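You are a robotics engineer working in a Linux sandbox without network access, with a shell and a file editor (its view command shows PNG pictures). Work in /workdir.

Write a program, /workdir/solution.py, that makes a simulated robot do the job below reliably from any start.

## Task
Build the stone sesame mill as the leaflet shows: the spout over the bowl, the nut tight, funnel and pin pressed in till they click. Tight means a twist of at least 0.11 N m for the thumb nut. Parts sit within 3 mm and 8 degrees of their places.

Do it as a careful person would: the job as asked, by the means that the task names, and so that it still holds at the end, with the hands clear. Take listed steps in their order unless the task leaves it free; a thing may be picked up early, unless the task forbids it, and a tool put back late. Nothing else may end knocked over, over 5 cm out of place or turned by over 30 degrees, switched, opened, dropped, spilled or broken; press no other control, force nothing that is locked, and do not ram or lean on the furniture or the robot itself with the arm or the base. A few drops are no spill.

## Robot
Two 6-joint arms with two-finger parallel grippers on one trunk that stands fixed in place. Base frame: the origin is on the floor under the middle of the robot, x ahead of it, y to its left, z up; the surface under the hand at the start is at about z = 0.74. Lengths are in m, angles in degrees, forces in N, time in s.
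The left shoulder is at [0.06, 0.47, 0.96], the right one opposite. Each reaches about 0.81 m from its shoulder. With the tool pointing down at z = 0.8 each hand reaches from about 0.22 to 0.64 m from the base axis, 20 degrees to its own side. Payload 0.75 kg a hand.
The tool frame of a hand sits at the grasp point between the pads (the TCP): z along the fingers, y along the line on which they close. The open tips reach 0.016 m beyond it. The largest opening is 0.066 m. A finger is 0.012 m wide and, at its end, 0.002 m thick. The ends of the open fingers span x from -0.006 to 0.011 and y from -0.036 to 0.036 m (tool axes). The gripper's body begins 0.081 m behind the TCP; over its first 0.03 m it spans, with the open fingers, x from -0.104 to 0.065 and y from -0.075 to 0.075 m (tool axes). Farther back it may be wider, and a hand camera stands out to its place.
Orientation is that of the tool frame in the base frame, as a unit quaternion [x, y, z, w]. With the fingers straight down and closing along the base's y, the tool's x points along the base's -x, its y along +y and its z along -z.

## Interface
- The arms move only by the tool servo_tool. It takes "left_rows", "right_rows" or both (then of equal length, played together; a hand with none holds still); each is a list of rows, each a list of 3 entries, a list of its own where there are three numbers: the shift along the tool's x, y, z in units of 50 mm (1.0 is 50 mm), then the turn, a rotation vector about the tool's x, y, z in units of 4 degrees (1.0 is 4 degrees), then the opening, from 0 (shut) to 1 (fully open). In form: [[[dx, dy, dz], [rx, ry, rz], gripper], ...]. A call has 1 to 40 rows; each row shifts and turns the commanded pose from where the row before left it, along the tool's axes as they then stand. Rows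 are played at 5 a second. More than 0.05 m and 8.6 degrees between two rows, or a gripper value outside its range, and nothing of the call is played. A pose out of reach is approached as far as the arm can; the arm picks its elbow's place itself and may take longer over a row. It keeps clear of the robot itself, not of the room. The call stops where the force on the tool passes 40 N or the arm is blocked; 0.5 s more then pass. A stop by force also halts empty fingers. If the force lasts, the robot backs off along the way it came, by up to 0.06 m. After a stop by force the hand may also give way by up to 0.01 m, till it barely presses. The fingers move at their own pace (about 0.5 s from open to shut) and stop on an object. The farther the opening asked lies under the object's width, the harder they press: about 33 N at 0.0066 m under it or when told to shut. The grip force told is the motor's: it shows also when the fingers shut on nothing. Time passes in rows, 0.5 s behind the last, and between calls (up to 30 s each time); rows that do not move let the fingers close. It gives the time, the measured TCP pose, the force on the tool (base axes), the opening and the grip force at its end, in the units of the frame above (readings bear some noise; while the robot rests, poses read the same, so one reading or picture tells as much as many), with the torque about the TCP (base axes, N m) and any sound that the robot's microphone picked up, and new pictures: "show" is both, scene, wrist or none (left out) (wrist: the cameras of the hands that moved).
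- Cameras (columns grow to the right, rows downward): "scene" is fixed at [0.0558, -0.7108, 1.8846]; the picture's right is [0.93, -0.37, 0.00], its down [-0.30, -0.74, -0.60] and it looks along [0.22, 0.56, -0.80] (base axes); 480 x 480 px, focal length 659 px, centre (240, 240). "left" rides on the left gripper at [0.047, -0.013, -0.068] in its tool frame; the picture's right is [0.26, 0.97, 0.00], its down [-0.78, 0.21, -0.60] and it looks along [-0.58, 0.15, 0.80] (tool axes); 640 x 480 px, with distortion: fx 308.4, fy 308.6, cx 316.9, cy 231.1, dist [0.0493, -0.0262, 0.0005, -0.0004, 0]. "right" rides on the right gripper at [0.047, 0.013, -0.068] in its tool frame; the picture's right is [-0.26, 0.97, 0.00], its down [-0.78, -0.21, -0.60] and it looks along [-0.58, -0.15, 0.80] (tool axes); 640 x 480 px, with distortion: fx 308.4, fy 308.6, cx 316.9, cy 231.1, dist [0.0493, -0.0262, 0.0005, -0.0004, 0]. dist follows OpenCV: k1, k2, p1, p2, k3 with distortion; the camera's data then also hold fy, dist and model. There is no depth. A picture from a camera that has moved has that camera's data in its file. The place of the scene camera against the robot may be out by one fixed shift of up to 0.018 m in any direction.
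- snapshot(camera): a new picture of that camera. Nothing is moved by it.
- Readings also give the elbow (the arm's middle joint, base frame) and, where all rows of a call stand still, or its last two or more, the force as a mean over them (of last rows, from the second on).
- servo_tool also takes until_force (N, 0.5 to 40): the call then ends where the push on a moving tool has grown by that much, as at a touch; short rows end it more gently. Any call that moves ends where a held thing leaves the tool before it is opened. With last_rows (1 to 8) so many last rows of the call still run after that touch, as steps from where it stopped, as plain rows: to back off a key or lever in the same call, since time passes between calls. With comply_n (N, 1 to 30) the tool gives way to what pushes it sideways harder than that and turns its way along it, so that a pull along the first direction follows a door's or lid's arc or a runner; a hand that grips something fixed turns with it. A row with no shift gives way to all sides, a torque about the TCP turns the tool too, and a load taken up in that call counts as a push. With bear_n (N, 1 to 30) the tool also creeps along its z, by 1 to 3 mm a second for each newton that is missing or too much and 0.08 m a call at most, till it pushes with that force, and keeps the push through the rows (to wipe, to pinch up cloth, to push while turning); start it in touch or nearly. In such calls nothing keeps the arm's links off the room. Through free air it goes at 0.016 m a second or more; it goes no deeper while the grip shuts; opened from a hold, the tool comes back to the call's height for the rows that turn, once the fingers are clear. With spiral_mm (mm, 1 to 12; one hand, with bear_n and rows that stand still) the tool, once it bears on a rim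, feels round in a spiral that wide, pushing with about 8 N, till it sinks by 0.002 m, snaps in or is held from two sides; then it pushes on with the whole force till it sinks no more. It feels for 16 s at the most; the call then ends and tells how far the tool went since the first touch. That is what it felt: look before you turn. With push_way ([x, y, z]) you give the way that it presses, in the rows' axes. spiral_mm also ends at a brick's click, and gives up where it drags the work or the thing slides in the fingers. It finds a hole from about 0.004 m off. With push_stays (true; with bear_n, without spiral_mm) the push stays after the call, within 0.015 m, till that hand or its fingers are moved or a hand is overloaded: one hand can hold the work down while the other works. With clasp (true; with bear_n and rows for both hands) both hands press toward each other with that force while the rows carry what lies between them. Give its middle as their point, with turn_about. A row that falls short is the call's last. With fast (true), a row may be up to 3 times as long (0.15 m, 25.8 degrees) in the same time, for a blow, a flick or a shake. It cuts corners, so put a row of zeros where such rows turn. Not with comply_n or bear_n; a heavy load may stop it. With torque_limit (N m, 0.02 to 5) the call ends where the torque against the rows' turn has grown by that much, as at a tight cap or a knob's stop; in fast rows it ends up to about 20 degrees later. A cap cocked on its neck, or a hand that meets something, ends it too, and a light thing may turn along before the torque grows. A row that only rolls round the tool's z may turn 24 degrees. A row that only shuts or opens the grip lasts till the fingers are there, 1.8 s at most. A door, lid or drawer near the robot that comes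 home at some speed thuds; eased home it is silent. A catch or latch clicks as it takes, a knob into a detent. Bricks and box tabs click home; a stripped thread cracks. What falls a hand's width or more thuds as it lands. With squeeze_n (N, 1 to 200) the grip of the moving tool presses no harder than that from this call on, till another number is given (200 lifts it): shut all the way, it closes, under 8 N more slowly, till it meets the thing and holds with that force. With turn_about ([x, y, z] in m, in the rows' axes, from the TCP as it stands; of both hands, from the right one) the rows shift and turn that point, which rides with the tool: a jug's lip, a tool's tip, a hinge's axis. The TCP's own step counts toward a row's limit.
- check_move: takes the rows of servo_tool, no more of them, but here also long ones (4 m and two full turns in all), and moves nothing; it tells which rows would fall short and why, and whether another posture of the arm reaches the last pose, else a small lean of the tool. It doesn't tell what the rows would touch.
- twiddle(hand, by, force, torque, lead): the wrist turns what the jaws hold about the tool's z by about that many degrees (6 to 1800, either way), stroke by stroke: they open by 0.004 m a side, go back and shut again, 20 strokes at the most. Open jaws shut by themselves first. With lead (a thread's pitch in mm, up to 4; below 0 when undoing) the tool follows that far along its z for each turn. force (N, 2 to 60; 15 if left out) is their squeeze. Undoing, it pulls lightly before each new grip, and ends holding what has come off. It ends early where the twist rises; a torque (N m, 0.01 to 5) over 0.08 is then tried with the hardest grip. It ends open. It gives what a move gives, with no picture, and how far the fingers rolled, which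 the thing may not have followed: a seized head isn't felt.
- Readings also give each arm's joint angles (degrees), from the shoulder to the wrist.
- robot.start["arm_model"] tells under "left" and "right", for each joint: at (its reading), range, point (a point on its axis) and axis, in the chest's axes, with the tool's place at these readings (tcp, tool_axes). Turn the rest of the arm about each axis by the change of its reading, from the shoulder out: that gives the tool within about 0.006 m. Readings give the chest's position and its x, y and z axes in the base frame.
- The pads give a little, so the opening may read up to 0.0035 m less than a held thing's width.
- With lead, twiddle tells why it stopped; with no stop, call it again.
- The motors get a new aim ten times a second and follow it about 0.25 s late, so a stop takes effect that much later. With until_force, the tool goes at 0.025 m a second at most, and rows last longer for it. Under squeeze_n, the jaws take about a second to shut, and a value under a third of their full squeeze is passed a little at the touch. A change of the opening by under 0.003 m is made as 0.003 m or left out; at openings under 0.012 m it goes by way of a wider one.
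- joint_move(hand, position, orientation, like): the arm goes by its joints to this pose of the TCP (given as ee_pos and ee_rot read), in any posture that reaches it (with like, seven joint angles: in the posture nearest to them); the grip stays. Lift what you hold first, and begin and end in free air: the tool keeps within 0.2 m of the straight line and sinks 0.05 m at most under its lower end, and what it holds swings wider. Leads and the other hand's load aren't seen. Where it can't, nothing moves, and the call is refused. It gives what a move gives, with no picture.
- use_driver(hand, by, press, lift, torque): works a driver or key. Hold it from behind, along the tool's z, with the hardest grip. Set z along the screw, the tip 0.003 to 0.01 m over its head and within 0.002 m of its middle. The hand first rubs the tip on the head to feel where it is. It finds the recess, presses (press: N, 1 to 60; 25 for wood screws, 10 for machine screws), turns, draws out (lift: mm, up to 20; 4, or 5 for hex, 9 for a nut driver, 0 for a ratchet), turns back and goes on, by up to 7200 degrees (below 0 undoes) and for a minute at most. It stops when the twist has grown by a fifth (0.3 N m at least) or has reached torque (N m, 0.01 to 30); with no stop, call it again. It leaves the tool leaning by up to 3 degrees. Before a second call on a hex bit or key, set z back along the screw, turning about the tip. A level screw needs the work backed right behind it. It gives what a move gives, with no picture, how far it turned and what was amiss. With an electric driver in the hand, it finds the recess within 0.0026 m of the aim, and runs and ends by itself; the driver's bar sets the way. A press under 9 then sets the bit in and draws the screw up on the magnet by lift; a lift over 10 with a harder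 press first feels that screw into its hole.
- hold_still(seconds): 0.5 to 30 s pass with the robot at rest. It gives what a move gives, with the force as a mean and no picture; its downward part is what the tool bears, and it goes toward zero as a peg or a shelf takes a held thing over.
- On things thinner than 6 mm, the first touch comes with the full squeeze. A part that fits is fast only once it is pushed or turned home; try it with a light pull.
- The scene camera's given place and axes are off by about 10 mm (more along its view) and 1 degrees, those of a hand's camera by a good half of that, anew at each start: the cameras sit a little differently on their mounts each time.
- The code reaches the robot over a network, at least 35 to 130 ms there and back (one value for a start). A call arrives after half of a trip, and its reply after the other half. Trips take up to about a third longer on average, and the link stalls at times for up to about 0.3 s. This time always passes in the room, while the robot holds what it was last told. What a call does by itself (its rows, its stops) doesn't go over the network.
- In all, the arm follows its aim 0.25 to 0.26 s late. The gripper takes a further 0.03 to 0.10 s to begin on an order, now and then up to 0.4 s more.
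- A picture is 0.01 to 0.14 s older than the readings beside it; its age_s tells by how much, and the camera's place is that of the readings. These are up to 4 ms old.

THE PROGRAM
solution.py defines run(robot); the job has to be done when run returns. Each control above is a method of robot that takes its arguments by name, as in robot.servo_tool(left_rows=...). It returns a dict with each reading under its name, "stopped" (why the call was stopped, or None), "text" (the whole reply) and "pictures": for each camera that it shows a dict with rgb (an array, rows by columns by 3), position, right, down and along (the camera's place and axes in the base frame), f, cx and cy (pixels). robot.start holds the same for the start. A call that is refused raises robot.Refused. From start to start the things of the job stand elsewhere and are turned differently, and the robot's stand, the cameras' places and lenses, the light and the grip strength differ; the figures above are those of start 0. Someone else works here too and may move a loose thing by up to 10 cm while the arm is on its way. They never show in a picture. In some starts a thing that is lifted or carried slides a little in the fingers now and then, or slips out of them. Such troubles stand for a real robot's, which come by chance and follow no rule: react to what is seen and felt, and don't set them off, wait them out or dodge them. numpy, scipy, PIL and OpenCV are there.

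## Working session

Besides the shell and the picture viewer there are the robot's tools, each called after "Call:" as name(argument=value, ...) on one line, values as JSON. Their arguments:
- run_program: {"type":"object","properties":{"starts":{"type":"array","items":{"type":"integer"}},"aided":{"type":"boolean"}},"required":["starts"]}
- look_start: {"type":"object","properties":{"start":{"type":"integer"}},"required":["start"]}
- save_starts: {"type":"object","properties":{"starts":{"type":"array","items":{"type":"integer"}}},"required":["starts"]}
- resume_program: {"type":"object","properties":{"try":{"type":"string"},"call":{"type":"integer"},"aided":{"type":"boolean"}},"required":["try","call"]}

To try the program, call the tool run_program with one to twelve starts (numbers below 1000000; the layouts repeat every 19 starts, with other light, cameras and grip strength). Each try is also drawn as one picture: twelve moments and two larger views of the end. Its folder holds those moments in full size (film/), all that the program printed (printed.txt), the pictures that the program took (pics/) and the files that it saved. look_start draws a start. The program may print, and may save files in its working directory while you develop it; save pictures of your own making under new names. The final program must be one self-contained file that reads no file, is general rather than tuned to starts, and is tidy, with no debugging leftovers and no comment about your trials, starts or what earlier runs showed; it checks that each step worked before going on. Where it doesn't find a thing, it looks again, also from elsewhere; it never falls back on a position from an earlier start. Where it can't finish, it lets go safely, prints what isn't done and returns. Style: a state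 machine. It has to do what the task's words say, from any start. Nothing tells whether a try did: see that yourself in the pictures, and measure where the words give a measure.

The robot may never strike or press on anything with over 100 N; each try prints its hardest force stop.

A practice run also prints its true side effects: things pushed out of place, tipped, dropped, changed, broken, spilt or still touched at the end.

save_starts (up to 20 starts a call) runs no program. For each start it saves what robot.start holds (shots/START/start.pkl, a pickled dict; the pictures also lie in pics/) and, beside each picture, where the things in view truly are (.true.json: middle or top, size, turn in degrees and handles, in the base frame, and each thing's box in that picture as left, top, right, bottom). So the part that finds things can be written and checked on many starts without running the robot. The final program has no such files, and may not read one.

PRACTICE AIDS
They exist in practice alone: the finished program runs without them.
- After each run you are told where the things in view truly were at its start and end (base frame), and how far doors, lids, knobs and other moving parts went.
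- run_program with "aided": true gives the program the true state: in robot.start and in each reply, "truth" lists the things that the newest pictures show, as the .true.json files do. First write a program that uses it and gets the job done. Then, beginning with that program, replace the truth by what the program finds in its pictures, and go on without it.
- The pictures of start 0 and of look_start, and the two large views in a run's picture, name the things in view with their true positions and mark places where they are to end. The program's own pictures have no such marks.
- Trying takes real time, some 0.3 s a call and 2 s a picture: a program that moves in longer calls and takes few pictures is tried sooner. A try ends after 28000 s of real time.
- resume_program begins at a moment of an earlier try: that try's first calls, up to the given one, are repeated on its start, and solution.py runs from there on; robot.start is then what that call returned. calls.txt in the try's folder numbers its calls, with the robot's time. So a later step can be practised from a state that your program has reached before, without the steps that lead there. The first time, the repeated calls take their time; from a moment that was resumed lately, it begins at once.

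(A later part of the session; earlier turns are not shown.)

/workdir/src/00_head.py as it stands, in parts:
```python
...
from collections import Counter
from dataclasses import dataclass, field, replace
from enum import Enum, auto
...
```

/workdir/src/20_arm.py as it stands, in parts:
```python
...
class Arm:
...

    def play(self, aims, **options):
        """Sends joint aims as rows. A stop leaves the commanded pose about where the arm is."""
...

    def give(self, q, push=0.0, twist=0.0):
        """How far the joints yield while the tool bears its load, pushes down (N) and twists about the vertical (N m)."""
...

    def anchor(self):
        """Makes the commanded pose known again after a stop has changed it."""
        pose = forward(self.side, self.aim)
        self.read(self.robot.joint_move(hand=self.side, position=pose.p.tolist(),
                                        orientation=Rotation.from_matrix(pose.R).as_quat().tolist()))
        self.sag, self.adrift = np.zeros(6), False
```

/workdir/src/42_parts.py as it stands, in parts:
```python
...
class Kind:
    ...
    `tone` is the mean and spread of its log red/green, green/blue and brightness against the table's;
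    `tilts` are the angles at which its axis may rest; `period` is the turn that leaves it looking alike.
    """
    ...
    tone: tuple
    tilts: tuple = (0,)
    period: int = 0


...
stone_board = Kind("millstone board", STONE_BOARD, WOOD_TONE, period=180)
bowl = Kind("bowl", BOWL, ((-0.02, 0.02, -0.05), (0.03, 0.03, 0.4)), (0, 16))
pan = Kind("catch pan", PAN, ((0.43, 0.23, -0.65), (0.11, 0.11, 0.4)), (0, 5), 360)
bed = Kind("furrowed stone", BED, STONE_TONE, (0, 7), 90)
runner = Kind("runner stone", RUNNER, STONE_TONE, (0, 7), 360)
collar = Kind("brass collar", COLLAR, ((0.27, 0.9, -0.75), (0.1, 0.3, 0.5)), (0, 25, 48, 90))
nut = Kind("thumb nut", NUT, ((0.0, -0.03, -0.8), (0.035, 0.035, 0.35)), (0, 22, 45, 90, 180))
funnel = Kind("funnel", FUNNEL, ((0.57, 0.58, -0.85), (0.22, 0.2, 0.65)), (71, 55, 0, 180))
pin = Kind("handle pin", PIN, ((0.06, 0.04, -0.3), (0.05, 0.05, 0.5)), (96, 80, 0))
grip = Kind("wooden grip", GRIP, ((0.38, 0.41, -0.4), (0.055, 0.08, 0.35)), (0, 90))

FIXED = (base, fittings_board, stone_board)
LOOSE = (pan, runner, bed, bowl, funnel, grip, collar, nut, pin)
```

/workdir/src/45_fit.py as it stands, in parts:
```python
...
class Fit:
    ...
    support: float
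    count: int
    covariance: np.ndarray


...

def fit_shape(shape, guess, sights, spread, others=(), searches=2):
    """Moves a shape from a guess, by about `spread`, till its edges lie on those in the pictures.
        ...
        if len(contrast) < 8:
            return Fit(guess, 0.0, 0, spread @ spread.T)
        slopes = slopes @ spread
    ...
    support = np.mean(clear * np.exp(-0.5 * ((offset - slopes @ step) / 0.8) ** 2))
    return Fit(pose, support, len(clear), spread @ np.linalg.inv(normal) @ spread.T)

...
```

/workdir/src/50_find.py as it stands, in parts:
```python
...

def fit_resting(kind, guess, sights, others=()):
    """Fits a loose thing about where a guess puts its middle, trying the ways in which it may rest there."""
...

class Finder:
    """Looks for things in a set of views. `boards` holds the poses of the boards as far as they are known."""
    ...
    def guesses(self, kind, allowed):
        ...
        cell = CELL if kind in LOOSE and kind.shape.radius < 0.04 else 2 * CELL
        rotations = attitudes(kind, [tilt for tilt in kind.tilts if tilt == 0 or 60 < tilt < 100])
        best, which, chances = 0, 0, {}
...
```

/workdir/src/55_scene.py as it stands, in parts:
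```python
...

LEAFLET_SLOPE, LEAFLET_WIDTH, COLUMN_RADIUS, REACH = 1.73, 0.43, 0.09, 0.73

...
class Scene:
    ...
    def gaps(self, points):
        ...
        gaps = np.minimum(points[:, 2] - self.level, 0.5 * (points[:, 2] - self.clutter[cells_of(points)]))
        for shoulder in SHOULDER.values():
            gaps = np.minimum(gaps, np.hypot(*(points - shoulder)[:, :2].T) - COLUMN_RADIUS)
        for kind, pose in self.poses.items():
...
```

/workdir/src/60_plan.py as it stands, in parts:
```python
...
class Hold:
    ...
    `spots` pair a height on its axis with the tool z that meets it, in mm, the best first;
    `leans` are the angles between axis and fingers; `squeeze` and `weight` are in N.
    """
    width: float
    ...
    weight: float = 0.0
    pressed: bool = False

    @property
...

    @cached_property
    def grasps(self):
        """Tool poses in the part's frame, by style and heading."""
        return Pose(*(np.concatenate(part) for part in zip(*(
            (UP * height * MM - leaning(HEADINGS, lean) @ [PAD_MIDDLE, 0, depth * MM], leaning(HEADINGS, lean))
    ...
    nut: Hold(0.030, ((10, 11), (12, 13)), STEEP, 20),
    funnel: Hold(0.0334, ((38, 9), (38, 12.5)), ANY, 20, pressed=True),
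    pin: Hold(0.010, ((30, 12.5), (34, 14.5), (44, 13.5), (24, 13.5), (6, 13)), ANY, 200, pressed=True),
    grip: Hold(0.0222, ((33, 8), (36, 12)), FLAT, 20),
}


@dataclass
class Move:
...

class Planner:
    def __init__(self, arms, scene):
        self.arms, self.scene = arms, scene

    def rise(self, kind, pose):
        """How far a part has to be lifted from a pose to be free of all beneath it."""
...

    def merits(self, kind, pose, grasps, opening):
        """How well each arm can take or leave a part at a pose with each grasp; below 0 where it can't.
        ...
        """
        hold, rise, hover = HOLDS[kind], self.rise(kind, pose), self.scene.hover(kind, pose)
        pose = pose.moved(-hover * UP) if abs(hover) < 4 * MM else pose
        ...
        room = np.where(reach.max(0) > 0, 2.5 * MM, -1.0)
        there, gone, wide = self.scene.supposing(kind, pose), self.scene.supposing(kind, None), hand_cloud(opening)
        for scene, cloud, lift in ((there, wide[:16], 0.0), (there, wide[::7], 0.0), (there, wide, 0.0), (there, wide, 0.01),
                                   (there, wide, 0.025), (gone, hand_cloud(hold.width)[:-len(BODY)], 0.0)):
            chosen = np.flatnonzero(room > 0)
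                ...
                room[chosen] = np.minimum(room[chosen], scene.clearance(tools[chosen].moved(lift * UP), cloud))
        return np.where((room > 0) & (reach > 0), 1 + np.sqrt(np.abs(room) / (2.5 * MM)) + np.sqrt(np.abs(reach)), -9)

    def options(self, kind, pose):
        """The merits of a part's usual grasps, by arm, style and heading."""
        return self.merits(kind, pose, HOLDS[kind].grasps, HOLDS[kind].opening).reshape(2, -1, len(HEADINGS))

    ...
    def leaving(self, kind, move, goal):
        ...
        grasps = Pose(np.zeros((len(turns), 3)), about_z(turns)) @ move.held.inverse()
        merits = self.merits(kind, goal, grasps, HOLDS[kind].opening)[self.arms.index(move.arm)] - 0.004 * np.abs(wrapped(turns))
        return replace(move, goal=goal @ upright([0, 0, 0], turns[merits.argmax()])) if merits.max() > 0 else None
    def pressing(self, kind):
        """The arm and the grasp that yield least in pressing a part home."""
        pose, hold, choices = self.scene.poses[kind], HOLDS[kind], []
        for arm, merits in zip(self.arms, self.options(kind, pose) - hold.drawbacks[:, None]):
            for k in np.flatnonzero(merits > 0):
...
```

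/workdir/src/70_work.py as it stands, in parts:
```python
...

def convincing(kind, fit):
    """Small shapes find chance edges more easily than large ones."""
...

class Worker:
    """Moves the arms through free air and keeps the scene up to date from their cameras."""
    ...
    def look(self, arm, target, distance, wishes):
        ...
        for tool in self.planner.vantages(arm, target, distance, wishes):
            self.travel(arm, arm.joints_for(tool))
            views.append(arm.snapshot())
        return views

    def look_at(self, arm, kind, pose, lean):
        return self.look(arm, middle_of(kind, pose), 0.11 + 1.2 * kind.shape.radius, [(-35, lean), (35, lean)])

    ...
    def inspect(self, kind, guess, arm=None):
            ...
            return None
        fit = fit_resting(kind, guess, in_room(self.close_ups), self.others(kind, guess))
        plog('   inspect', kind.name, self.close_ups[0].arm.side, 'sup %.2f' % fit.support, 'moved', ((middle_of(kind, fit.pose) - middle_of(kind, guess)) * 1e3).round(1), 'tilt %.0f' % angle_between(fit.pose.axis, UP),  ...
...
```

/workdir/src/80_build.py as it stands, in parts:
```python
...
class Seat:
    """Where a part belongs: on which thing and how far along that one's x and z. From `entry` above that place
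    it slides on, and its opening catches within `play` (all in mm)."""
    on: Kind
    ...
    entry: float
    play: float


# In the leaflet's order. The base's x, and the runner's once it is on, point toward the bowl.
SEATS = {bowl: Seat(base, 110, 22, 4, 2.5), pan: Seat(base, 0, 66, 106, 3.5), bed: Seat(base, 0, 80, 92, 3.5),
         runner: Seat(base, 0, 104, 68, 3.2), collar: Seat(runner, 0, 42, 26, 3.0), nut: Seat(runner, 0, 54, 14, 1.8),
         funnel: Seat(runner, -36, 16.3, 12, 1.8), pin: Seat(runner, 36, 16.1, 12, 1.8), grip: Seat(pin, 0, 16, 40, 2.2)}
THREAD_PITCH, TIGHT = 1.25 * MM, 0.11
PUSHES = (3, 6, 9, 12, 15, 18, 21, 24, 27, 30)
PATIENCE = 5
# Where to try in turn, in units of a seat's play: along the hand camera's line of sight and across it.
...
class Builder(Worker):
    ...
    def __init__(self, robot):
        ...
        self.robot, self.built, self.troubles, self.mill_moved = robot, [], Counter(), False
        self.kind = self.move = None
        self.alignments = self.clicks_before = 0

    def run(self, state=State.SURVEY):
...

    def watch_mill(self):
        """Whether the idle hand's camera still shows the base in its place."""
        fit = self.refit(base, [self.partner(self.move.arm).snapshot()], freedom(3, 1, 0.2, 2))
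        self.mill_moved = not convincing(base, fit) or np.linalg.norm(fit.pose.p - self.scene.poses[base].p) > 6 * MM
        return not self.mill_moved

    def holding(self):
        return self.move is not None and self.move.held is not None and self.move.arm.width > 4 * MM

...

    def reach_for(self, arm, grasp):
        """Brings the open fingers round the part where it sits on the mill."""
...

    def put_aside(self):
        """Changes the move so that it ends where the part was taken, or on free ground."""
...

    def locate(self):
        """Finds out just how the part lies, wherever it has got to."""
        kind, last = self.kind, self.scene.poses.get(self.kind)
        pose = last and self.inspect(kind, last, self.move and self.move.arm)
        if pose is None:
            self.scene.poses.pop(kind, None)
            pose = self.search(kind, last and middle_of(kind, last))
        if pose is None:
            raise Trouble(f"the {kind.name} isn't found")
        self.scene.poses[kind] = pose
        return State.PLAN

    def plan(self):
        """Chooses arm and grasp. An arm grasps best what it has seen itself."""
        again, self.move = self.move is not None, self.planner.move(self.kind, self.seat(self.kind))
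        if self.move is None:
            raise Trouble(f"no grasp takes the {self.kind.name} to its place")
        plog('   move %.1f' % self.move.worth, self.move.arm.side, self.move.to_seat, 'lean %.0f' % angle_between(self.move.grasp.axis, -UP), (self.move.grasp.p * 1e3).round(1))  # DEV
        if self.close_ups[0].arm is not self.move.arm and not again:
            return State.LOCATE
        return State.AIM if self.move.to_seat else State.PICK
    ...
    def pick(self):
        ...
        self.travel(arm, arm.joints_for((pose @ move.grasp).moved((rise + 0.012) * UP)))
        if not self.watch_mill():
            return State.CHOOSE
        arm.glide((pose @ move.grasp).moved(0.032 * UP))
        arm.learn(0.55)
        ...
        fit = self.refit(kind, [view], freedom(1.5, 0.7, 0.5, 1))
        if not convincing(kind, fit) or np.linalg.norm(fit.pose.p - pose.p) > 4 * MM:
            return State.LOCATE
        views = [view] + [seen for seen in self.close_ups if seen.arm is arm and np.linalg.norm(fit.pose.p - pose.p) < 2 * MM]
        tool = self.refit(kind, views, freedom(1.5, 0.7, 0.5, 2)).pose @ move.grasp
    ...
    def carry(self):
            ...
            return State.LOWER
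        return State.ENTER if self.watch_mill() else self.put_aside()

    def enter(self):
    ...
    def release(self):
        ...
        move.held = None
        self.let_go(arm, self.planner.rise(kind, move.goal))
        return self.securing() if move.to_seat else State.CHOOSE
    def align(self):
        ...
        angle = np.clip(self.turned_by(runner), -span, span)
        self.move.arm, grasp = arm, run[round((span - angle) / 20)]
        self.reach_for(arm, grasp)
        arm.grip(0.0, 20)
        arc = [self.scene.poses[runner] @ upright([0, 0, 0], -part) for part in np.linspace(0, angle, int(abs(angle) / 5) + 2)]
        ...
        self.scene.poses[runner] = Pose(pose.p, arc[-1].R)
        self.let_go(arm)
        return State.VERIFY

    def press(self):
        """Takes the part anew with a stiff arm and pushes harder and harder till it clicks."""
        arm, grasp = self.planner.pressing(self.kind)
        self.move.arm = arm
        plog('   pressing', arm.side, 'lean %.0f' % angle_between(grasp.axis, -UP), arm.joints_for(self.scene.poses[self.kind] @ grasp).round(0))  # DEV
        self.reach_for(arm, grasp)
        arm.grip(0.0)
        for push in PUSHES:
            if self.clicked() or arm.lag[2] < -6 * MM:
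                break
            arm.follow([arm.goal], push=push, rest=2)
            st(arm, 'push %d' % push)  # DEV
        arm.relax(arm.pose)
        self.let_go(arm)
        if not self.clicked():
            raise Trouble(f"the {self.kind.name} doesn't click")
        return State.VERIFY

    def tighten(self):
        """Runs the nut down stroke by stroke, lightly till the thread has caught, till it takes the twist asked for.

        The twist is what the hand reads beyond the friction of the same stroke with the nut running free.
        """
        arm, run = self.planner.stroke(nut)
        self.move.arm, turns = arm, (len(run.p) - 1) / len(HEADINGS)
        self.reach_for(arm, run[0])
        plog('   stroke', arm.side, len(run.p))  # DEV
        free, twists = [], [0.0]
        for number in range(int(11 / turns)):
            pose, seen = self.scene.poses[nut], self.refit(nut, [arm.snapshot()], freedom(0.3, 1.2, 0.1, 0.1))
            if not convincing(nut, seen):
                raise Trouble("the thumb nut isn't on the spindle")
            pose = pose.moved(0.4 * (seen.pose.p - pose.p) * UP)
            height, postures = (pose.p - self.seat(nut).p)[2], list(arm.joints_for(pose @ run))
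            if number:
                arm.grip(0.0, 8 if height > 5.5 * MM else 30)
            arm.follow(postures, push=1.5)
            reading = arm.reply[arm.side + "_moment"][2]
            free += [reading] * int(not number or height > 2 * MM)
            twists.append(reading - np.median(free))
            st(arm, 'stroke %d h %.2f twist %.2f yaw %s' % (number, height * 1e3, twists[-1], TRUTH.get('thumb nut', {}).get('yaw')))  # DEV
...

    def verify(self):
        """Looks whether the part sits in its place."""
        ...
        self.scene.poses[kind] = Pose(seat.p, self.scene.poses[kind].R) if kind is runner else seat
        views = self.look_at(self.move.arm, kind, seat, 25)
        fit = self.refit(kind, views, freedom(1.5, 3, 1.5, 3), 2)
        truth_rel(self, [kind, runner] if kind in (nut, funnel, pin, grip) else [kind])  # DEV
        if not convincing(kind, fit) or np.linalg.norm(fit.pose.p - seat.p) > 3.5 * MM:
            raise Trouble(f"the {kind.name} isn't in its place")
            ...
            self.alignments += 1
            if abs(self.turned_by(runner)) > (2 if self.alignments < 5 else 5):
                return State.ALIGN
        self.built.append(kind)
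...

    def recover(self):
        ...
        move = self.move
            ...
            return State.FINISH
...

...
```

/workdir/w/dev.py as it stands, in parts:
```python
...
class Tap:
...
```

View /workdir/w/t6.png

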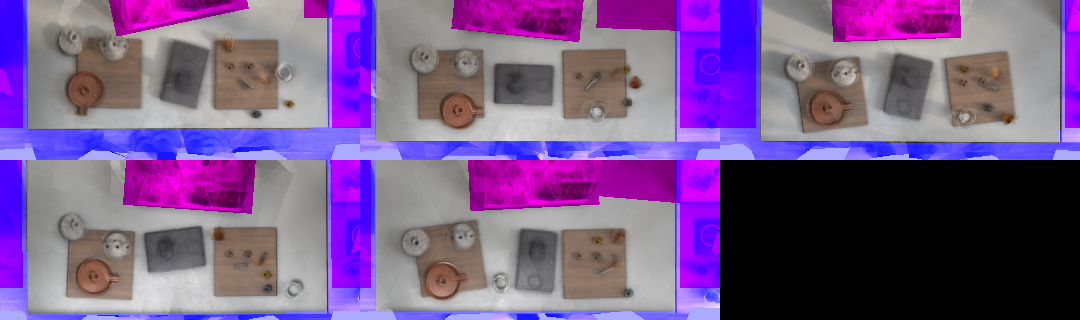

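```bash
cd /workdir; python3 - <<'EOF'
def sub(p,a,b,n=1):
    s=open(p).read(); assert s.count(a)>=1,(p,a); open(p,'w').write(s.replace(a,b) if n==0 else s.replace(a,b,n))
def between(p,a,b,new):
    s=open(p).read(); i=s.index(a); j=s.index(b,i) if b else len(s); open(p,'w').write(s[:i]+new+s[j:])
# arm
p='src/20_arm.py'
between(p,'    def play(self','    def give(','''    def send(self, aims, **options):
        poses = [forward(self.side, q) for q in [self.aim] + aims]
        steps = [a.inverse() @ b for a, b in zip(poses, poses[1:])]
        rows = [[(s.p / 0.05).tolist(), (turn_of(s.R) / 4).tolist(), self.opening / FULL_OPENING] for s in steps]
        self.read(self.robot.servo_tool(**{self.side + "_rows": rows}, **options))
        self.aim = self.q if self.reply["stopped"] else aims[-1]

    def play(self, aims, **options):
        """Sends joint aims as rows. Where they lead out of reach, the arm goes back the way it came."""
        aims = [q for start, end in zip([self.aim] + aims, aims) for q in self.between(start, end)]
        for first in range(0, len(aims), 40):
            start, batch = self.aim, aims[first:first + 40]
            self.send(batch, **options)
            reason = self.reply["stopped"]
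            if not reason and "out of reach" in self.reply["text"]:
                reason = "out of reach"
                self.send(batch[-2::-1] + [start])
            if reason:
                self.goal, self.adrift = self.q, True
                self.learn(1.0)
                raise Stopped(f"the {self.side} arm was stopped: {reason}")

''')
between(p,'    def anchor(self',None,'''    def anchor(self):
        """Makes the commanded pose known again after a stop has changed it."""
        pose, self.adrift = forward(self.side, self.aim), False
        with suppress(self.robot.Refused):
            self.read(self.robot.joint_move(hand=self.side, position=pose.p.tolist(),
                                            orientation=Rotation.from_matrix(pose.R).as_quat().tolist()))
            self.sag = np.zeros(6)


''')
sub('src/00_head.py','from dataclasses import dataclass, field, replace','from contextlib import suppress\nfrom dataclasses import dataclass, replace')
# pin's gleam
sub('src/45_fit.py','''def fit_shape(''','''def gleam(pose, sights):
    """How clearly the pin stands out along its length from the ground on both sides; its edges mirror that ground."""
    marks = []
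    for view, camera in sights:
        seen = camera.inverse() @ pose
        axis = seen.place(np.r_[2:10:3, 20:54:4][:, None] * UP * MM)
        across = unit(np.cross(seen.axis, axis))[:, None] * np.array([-9, -7.5, -2, 0, 2, 7.5, 9])[:, None] * MM
        pixels = view.pixels(axis[:, None] + across)
        tones = log_tones(sample(view.rgb, pixels))[view.shows(pixels).all(1)] * [6, 6, 1]
        left, right = (tones[:, 2:5].mean(1) - side.mean(1) for side in (tones[:, :2], tones[:, 5:]))
        marks += list(np.sqrt(np.clip((left * right).sum(1), 0, 1)))
    return np.percentile(marks or [0], 35)


def fit_shape(''')
sub('src/45_fit.py','''    return Fit(pose, support, len(clear), spread @ np.linalg.inv(normal) @ spread.T)''','''    return Fit(pose, support + (0.25 * gleam(pose, sights) if shape is PIN else 0), len(clear))''')
sub('src/45_fit.py','return Fit(guess, 0.0, 0, spread @ spread.T)','return Fit(guess, 0.0, 0)')
sub('src/45_fit.py','    count: int\n    covariance: np.ndarray\n','    count: int\n')
# resting attitudes
p='src/42_parts.py'
sub(p,'''    `tilts` are the angles at which its axis may rest; `period` is the turn that leaves it looking alike.''','''    its axis rests at one of `tilts` on flat ground and about one of `props` where it leans on something;
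    `period` is the turn that leaves it looking alike.''')
sub(p,'    tilts: tuple = (0,)\n','    tilts: tuple = (0,)\n    props: tuple = ()\n')
for a,b in (('(0, 16))','(0,), (16,))'),('(0, 5), 360)','(0,), (5,), 360)'),('(0, 7), 90)','(0,), (7,), 90)'),('(0, 7), 360)','(0,), (7,), 360)'),
            ('(0, 25, 48, 90))','(0, 90), (25, 48))'),('(0, 22, 45, 90, 180))','(0, 180), (22, 45, 90))'),('(71, 55, 0, 180))','(71, 0, 180), (55, 71))'),('(96, 80, 0))','(96, 0), (80, 96))'),('(0, 90))\n\nFIXED','(0, 90), (80,))\n\nFIXED')): sub(p,a,b)
p='src/50_find.py'
between(p,'def fit_resting(','class Finder','''def fit_resting(kind, guess, sights, others=(), hover=lambda kind, pose: 0.0):
    """Fits a loose thing about where a guess puts its middle, trying the ways in which it may rest there.
    `hover` tells how far a pose is above the ground."""
    def attempt(pose, flat, sights, searches):
        slack = min(9.0, 0.2 / kind.shape.radius)
        level = flat and abs(pose.axis[2]) > 0.99
        spread = freedom(3, 2.5 if flat else 3.5, 0.5 if level else 1.5 if flat else slack, 2 if kind.period else slack)
        fit = fit_shape(kind.shape, pose, sights, spread, others, searches)
        sunk = np.clip((-hover(kind, fit.pose) - 4 * MM) / 0.015, 0, 0.5)
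        return replace(fit, support=fit.support * ((1.0 if flat else 0.9) - sunk)), flat

    x, y, _ = middle_of(kind, guess)
    starts = [(resting(kind, rotation, x, y), flat) for flat, tilts in ((True, kind.tilts), (False, kind.props))
              for rotation in attitudes(kind, tilts)]
    starts = [(pose.moved(-hover(kind, pose) * UP), flat) for pose, flat in starts]
    rough = sorted((attempt(pose, flat, sights[:2], 1) for pose, flat in starts), key=lambda entry: -entry[0].support)
    starts = [(guess, False), starts[0]] + [(fit.pose, flat) for fit, flat in rough[:3]]
    best, flat = max((attempt(pose, flat, sights, 2) for pose, flat in starts), key=lambda entry: entry[0].support)
    return attempt(oriented(kind, best.pose, sights, others), flat, sights, 1)[0] if kind.period else best


''')
sub(p,'[tilt for tilt in kind.tilts if tilt == 0 or 60 < tilt < 100]','[tilt for tilt in kind.tilts if tilt < 100]')
sub('src/55_scene.py','''        for shoulder in SHOULDER.values():
            gaps''','''        gaps = np.minimum(gaps, np.maximum(points[:, 0] - TRUNK[0], np.abs(points[:, 1]) - TRUNK[1]))
        for shoulder in SHOULDER.values():
            gaps''')
sub('src/55_scene.py','LEAFLET_SLOPE, LEAFLET_WIDTH, COLUMN_RADIUS, REACH = 1.73, 0.43, 0.09, 0.73','LEAFLET_SLOPE, LEAFLET_WIDTH = 1.73, 0.43\n# The robot itself: how far the trunk extends ahead and aside, and the columns under the shoulders.\nTRUNK, COLUMN_RADIUS, REACH = (0.17, 0.3), 0.09, 0.73')
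# planner
p='src/60_plan.py'
sub(p,'''    `leans` are the angles between axis and fingers; `squeeze` and `weight` are in N.
''','''    `leans` are the angles between axis and fingers; `squeeze` and `weight` are in N. To press, the hand
    goes down by `plunge` from there, and leaning fingers meet the axis with their leading corners.
''')
sub(p,'    pressed: bool = False\n','    plunge: float = 0.0\n')
between(p,'        return Pose(*(np.concatenate(part)','    @cached_property\n    def drawbacks','''        styles = [(height * MM * UP, [PAD_MIDDLE + 0.12 * MM * lean * bool(self.plunge), 0, depth * MM], leaning(HEADINGS, lean))
                  for height, depth in self.spots for lean in self.leans]
        return Pose(np.concatenate([spot - axes @ pad for spot, pad, axes in styles]), np.concatenate([axes for *_, axes in styles]))

''')
sub(p,', pressed=True)',')',0)
sub(p,'''    grip: Hold(0.0222, ((33, 8), (36, 12)), FLAT, 20),
}
''','''    grip: Hold(0.0222, ((33, 8), (36, 12)), FLAT, 20),
}
# Friction doesn't bear the push: the open fingers wedge in the funnel's mouth, and slide onto the pin's flange.
PRESSES = {funnel: Hold(0.007, ((51.5, 11),), STEEP, 0, plunge=7 * MM), pin: Hold(0.010, ((22, 14.5), (25, 14.5)), STEEP, 200, plunge=3 * MM)}
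''')
sub(p,'''        self.arms, self.scene = arms, scene
''','''        self.arms, self.scene = arms, scene
        self.whim, self.random = 0.0, np.random.default_rng(0)
''')
sub(p,'class Planner:\n','class Planner:\n    """Chooses grasps, views and routes. `whim` blurs its ranking, so that what has failed is tried another way."""\n\n')
sub(p,'def merits(self, kind, pose, grasps, opening):','def merits(self, kind, pose, grasps, hold):')
sub(p,'hold, rise, hover = HOLDS[kind], self.rise(kind, pose), self.scene.hover(kind, pose)','rise, hover = self.rise(kind, pose), self.scene.hover(kind, pose)')
sub(p,'hand_cloud(opening)','hand_cloud(hold.opening)')
sub(p,'(gone, hand_cloud(hold.width)[:-len(BODY)], 0.0)):','(gone, hand_cloud(hold.width if hold.squeeze else hold.opening), -hold.plunge)):')
sub(p,'''        return np.where((room > 0) & (reach > 0), 1 + np.sqrt(np.abs(room) / (2.5 * MM)) + np.sqrt(np.abs(reach)), -9)
''','''        merits = 1 + np.sqrt(np.abs(room) / (2.5 * MM)) + np.sqrt(np.abs(reach)) + self.whim * self.random.random(reach.shape)
        return np.where((room > 0) & (reach > 0), merits, -9)
''')
sub(p,'''    def options(self, kind, pose):''','''    def options(self, kind, pose, holds=HOLDS):''')
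sub(p,'self.merits(kind, pose, HOLDS[kind].grasps, HOLDS[kind].opening)','self.merits(kind, pose, holds[kind].grasps, holds[kind])')
sub(p,'self.merits(kind, goal, grasps, HOLDS[kind].opening)','self.merits(kind, goal, grasps, HOLDS[kind])')
sub(p,'''pose, hold, choices = self.scene.poses[kind], HOLDS[kind], []
        for arm, merits in zip(self.arms, self.options(kind, pose) - hold''','''pose, hold, choices = self.scene.poses[kind], PRESSES[kind], []
        for arm, merits in zip(self.arms, self.options(kind, pose, PRESSES) - hold''')
# worker
p='src/70_work.py'
between(p,'def convincing(','class Worker','''def convincing(kind, fit, expected=False):
    """Small shapes find chance edges more easily than large ones, unless there is only one place to try."""
    return fit.support > (0.22 if expected or kind.shape.radius > 0.025 else 0.34)


''')
sub(p,'''            self.travel(arm, arm.joints_for(tool))
            views.append(arm.snapshot())
''','''            with suppress(Stopped):
                self.travel(arm, arm.joints_for(tool))
                views.append(arm.snapshot())
''')
sub(p,'''        return self.look(arm, middle_of(kind, pose), 0.11 + 1.2 * kind.shape.radius, [(-35, lean), (35, lean)])''','''        size = max(kind.shape.radius, 0.4 * kind.shape.height * (kind in LOOSE))
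        return self.look(arm, middle_of(kind, pose), 0.11 + 1.2 * size, [(-35, lean), (35, lean)])''')
sub(p,'in_room(self.close_ups), self.others(kind, guess))','in_room(self.close_ups), self.others(kind, guess), self.scene.hover)')
# builder
p='src/80_build.py'
sub(p,'''    it slides on, and its opening catches within `play` (all in mm)."""''','''    it slides on, and its opening catches within `play`; from `ready` above it, it needs no more carrying (all in mm)."""''')
sub(p,'    play: float\n','    play: float\n    ready: float = 3.5\n')
sub(p,'14, 1.8),\n','14, 1.8, 10.5),\n'); sub(p,'12, 1.8)','12, 1.8, 8.5)',0)
sub(p,'PATIENCE = 5','PATIENCE = 7')
sub(p,'        self.kind = self.move = None\n','        self.kind, self.move, self.arm = None, None, self.arms[0]\n')
between(p,'    def watch_mill','    def holding','''    def watch_mill(self):
        """Makes sure that the idle hand's camera still shows the base in its place."""
        fit = self.refit(base, [self.partner(self.arm).snapshot()], freedom(3, 1, 0.2, 2))
        self.mill_moved = not convincing(base, fit) or np.linalg.norm(fit.pose.p - self.scene.poses[base].p) > 6 * MM
        if self.mill_moved:
            raise Trouble("the base isn't where it was")

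''')
between(p,'    def reach_for','    def put_aside','''    def reach_for(self, arm, grasp, hold):
        """Brings the open fingers to the part where it sits on the mill."""
        kind, self.arm, arm.opening = self.kind, arm, hold.opening
        self.travel(arm, arm.joints_for((self.scene.poses[kind] @ grasp).moved(0.04 * UP)))
        fit = self.refit(kind, [arm.snapshot()], freedom(1, 1.5, 0.1, 0.1))
        if not convincing(kind, fit, expected=True):
            raise Trouble(f"the {kind.name} isn't where it was")
        self.scene.poses[kind] = fit.pose
        arm.come_down(fit.pose @ grasp, (1.2 if hold.plunge else 1.8) * MM)

    def let_go(self, rise=0.04):
        self.arm.load = 0.0
        if not self.arm.opening:
            self.arm.grip(HOLDS[self.kind].opening)
        self.arm.glide(self.arm.pose.moved(rise * UP), rest=0)

    def securing(self):
        """The state that follows once the part is on its seat."""
        if self.kind is nut and not self.tight:
            return State.TIGHTEN
        return State.PRESS if self.kind in PRESSES and not self.clicked() else State.VERIFY

    def inspect_seat(self):
        """The part's pose if it is on its seat or has got stuck above it, else None."""
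        kind, seat, entry = self.kind, self.seat(self.kind), SEATS[self.kind].entry * MM
        views = self.close_ups = self.look_at(self.arm, kind, seat.moved(0.3 * entry * UP), 20)
        fit = max((fit_shape(kind.shape, seat.moved(height * UP), in_room(views), freedom(1.5, 3, 2, 2), self.others(kind, seat))
                   for height in np.arange(0, entry, 6 * MM)), key=lambda fit: fit.support)
        plog('   on seat sup %.2f' % fit.support, ((fit.pose.p - seat.p) * 1e3).round(1), 'tilt %.1f' % angle_between(fit.pose.axis, UP))  # DEV
        KEEP.append((kind, fit.pose, views))  # DEV
        if not convincing(kind, fit, expected=True):
            return None
        return oriented(kind, fit.pose, in_room(views), self.others(kind, seat)) if kind.period else squared(kind, fit.pose)

''')
sub(p,'        self.alignments = self.clicks_before = 0\n','        self.alignments, self.clicks_before, self.tight = 0, 0, False\n')
between(p,'    def locate(self','    def plan(self','''    def locate(self):
        """Finds out just how the part lies, wherever it has got to."""
        kind, last, seat, pose = self.kind, self.scene.poses.get(self.kind), self.seat(self.kind), None
        if last is not None and np.hypot(*(last.p - seat.p)[:2]) < 0.02:
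            pose = self.inspect_seat()
            if pose is not None and (pose.p - seat.p)[2] < SEATS[kind].ready * MM:
                self.scene.poses[kind] = pose
                return self.securing()
        elif last is not None:
            pose = self.inspect(kind, last, self.move and self.move.arm)
        if pose is None:
            self.scene.poses.pop(kind, None)
            pose = self.search(kind, last and middle_of(kind, last))
        if pose is None:
            self.scene.poses[kind] = seat
            raise Trouble(f"the {kind.name} isn't found")
        self.scene.poses[kind] = pose
        return State.PLAN

''')
sub(p,'''        again, self.move = self.move is not None, self.planner''','''        self.planner.whim = 0.1 * self.troubles[self.kind]
        again, self.move = self.move is not None, self.planner''')
sub(p,'''        if self.close_ups[0].arm is not self.move.arm and not again:''','''        self.arm = self.move.arm
        if self.close_ups[0].arm is not self.arm and not again:''')
sub(p,'''        if not self.watch_mill():
            return State.CHOOSE
''','''        self.watch_mill()
''')
sub(p,'''> 4 * MM:
            return State.LOCATE
''','''> 4 * MM:
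            raise Trouble(f"the {kind.name} isn't where it was")
''')
sub(p,'''        return State.ENTER if self.watch_mill() else self.put_aside()
''','''        self.watch_mill()
        return State.ENTER
''')
sub(p,'self.let_go(arm, self.planner.rise(kind, move.goal))','self.let_go(self.planner.rise(kind, move.goal))')
sub(p,'''        self.move.arm, grasp = arm, run[round((span - angle) / 20)]
        self.reach_for(arm, grasp)
''','''        grasp = run[round((span - angle) / 20)]
        self.reach_for(arm, grasp, HOLDS[runner])
''')
sub(p,'''        self.let_go(arm)
        return State.VERIFY

    def press''','''        self.let_go()
        return State.VERIFY

    def press''')
between(p,'    def press(self','    def verify(self','''    def press(self):
        """Sets a stiff arm on the part and pushes harder and harder till it clicks."""
        hold, (arm, grasp) = PRESSES[self.kind], self.planner.pressing(self.kind)
        plog('   pressing', arm.side, 'lean %.0f' % angle_between(grasp.axis, -UP), arm.joints_for(self.scene.poses[self.kind] @ grasp).round(0))  # DEV
        self.reach_for(arm, grasp, hold)
        if hold.squeeze:
            arm.grip(0.0, hold.squeeze)
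        tool = (self.scene.poses[self.kind] @ grasp).moved(-hold.plunge * UP)
        arm.glide(tool, step=0.002)
        for push in PUSHES:
            sunk = (tool.p - arm.pose.p)[2]
            if self.clicked() or sunk > 0.012:
                break
            arm.follow([arm.joints_for(tool.moved(-max(sunk, 0) * UP))], push=push, rest=2)
            st(arm, 'push %d sunk %.1f' % (push, sunk * 1e3))  # DEV
        arm.relax(arm.pose)
        self.let_go()
        if not self.clicked():
            raise Trouble(f"the {self.kind.name} doesn't click")
        return State.VERIFY

    def tighten(self):
        """Runs the nut down stroke by stroke till it takes the twist asked for.

        The twist is what the hand reads beyond the friction of the same stroke with the nut running free. The
        fingers slip on the nut before the mill turns along; their squeeze is raised only as far as is needed.
        """
        arm, run = self.planner.stroke(nut)
        self.reach_for(arm, run[0], HOLDS[nut])
        plog('   stroke', arm.side, len(run.p))  # DEV
        free, twists, squeeze, step = [], [0.0], 8.0, THREAD_PITCH * (len(run.p) - 1) / len(HEADINGS)
        postures = list(arm.joints_for(self.scene.poses[nut] @ run))
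        for number in range(int(0.011 / step) + 12):
            if number:
                arm.grip(0.0, squeeze)
            arm.follow(postures, push=1.5)
            reading = arm.reply[arm.side + "_moment"][2]
            height = (self.scene.poses[nut].p - self.seat(nut).p)[2]
            free += [reading] * int(not number or height > 2.5 * MM)
            twists.append(reading - np.median(free))
            st(arm, 'stroke %d h %.2f twist %.2f squeeze %.0f grip %s yaw %s' % (number, height * 1e3, twists[-1], squeeze, arm.reply[arm.side + '_finger_force'], TRUTH.get('thumb nut', {}).get('yaw')))  # DEV
            stalled = height < 2.5 * MM and twists[-1] > 0.05
            self.tight = stalled and min(twists[-2:]) > (1.8 if squeeze < 40 else 1.2) * TIGHT
            if self.tight:
                self.let_go()
                return State.VERIFY
            if height < 5.5 * MM and twists[-1] < 1.8 * TIGHT:
                squeeze = max(1.3 * squeeze if stalled else squeeze + 0.3, 11)
            arm.grip(HOLDS[nut].opening)
            self.scene.poses[nut] = pose = self.scene.poses[nut].moved(-step * UP * (number > 0 and not stalled))
            postures = list(arm.joints_for(pose @ run))[-6 if stalled else 0:]
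            arm.follow(postures[::-1])
            arm.learn(0.4)
            seen = self.refit(nut, [arm.snapshot()], freedom(0.3, 1.2, 0.1, 0.1))
            if not convincing(nut, seen, expected=True):
                raise Trouble("the thumb nut isn't on the spindle")
            self.scene.poses[nut] = pose.moved(0.4 * (seen.pose.p - pose.p) * UP)
        raise Trouble("the thumb nut doesn't come tight")

''')
sub(p,'views = self.look_at(self.move.arm, kind, seat, 25)','views = self.look_at(self.arm, kind, seat, 25)')
sub(p,'if not convincing(kind, fit) or np.linalg.norm(fit.pose.p - seat.p) > 3.5 * MM:','if not convincing(kind, fit, expected=True) or np.linalg.norm(fit.pose.p - seat.p) > 3.5 * MM:')
sub(p,'''            if abs(self.turned_by(runner)) > (2 if self.alignments < 5 else 5):
''','''            if self.alignments > 12:
                raise Trouble("the runner stone doesn't turn")
            if abs(self.turned_by(runner)) > (2 if self.alignments < 5 else 5):
''')
between(p,'    def recover(self','    def finish(self','''    def recover(self):
        """Gets the hand clear after a trouble and takes the step up again, unless it has failed too often."""
        kind, move, arm = self.kind, self.move, self.arm
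        if self.troubles[kind] > PATIENCE:
            return State.FINISH
        if kind is None:
            return State.SURVEY
        if self.holding():
            arm.glide(arm.pose.moved(self.planner.rise(kind, arm.pose @ move.held) * UP))
            return self.put_aside() if move.to_seat else State.CARRY
        if move is not None and move.held is not None:
            lost, move.held = arm.pose @ move.held, None
            self.scene.poses[kind] = lost.moved(-self.scene.hover(kind, lost) * UP)
        if not arm.opening or self.scene.clearance(arm.tool_at([arm.q]), hand_cloud(arm.width))[0] < 0.015:
            self.let_go()
        return State.CHOOSE

''')
sub('w/dev.py',"""        def call(**kw):
""","""        def call(**kw):
            if s.n>1500: raise RuntimeError('too many calls')
""")
sub('w/dev.py',"""    if robot: robot.n=n
""","""    if robot: robot.n=n
    if not hasattr(W,'arm'): W.arm=W.move.arm if W.move else W.arms[0]; W.tight=False; W.planner.whim=0; W.planner.random=np.random.default_rng(0)
""")
EOF
grep -n "covariance\|field(" src/*.py; sed -n 106,112p src/10_geom.py; w/mk.sh src/*.py w/dev.py w/e6.py; export OMP_NUM_THREADS=1; cat > w/v1.py <<'EOF'
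exec(open('w/L.py').read())
for f in sorted(glob.glob('runs/027_start*/ck/*_PRESS_*')):
    W,_=restore(f); t=time.time()
    for k in (funnel,pin):
        if k is pin and W.kind is funnel: W.scene.poses[pin]=W.seat(pin).moved(.004*UP)
        a,g=W.planner.pressing(k); P=W.scene.poses[k]; q=a.joints_for(P@g)
        print(f[5:],k.name,a.side,'lean %.0f'%angle_between(g.axis,-UP),q.round(0),a.give(q,push=20).round(1),'max merit',W.planner.options(k,P,PRESSES).max().round(2))
print(W.scene.clearance(a.tool_at([a.q]), hand_cloud(a.width)))
EOF
python3 w/v1.py
```

```text
def forward(side, q):
    waist, lift, bend, roll, pitch, spin = q.T
    upper, lower = about_z(waist) @ about_y(lift), about_z(waist) @ about_y(lift + bend)
    tool = lower @ about_z(roll) @ about_y(pitch) @ about_z(spin)
    return Pose(SHOULDER[side] + UPPER_ARM * upper[..., 2] + FOREARM * lower[..., 2] + HAND * tool[..., 2], tool)


027_start0/ck/491_PRESS_funnel.pkl funnel left lean 28 [-44.  49.  52.   1.  53.   6.] [ 0.   2.7  1.9 -0.2  2.7  0. ] max merit 3.0
027_start0/ck/491_PRESS_funnel.pkl handle pin left lean 10 [-50.  51.  51.   5.  71. -11.] [ 0.   2.4  1.6 -1.9  0.9  0. ] max merit 3.0
027_start1/ck/466_PRESS_funnel.pkl funnel left lean 45 [-47.  52.  54.  -1.  29.  -2.] [0.  2.9 2.2 0.2 4.4 0. ] max merit 3.0
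027_start1/ck/466_PRESS_funnel.pkl handle pin right lean 20 [ 38.  50.  53.   4.  60. -20.] [ 0.   2.5  1.8 -1.3  1.8  0. ] max merit 3.0
027_start6/ck/464_PRESS_funnel.pkl funnel right lean 28 [51. 45. 59. -1. 48.  8.] [0.  2.6 1.9 0.2 2.8 0. ] max merit 3.0
027_start6/ck/464_PRESS_funnel.pkl handle pin right lean 60 [  31.   54.   64.   76.   48. -100.] [  0.    2.7   1.9 -13.9  -1.2   0. ] max merit 3.0
027_start7/ck/451_PRESS_funnel.pkl funnel left lean 0 [-41.  48.  49.   5.  82. 152.] [ 0.   2.3  1.5 -1.9 -0.   0. ] max merit 3.0
027_start7/ck/451_PRESS_funnel.pkl handle pin left lean 10 [-44.  56.  39.  -3.  78.  50.] [0.  2.5 1.6 1.  0.7 0. ] max merit 3.0
027_start7/ck/552_PRESS_handle.pkl funnel left lean 0 [-41.  49.  49.   5.  82. 151.] [ 0.   2.3  1.5 -1.9 -0.   0. ] max merit 3.0
027_start7/ck/552_PRESS_handle.pkl handle pin left lean 10 [-44.  57.  39.  -3.  78.  49.] [0.  2.5 1.6 1.  0.7 0. ] max merit 3.0
[0.0178]
```

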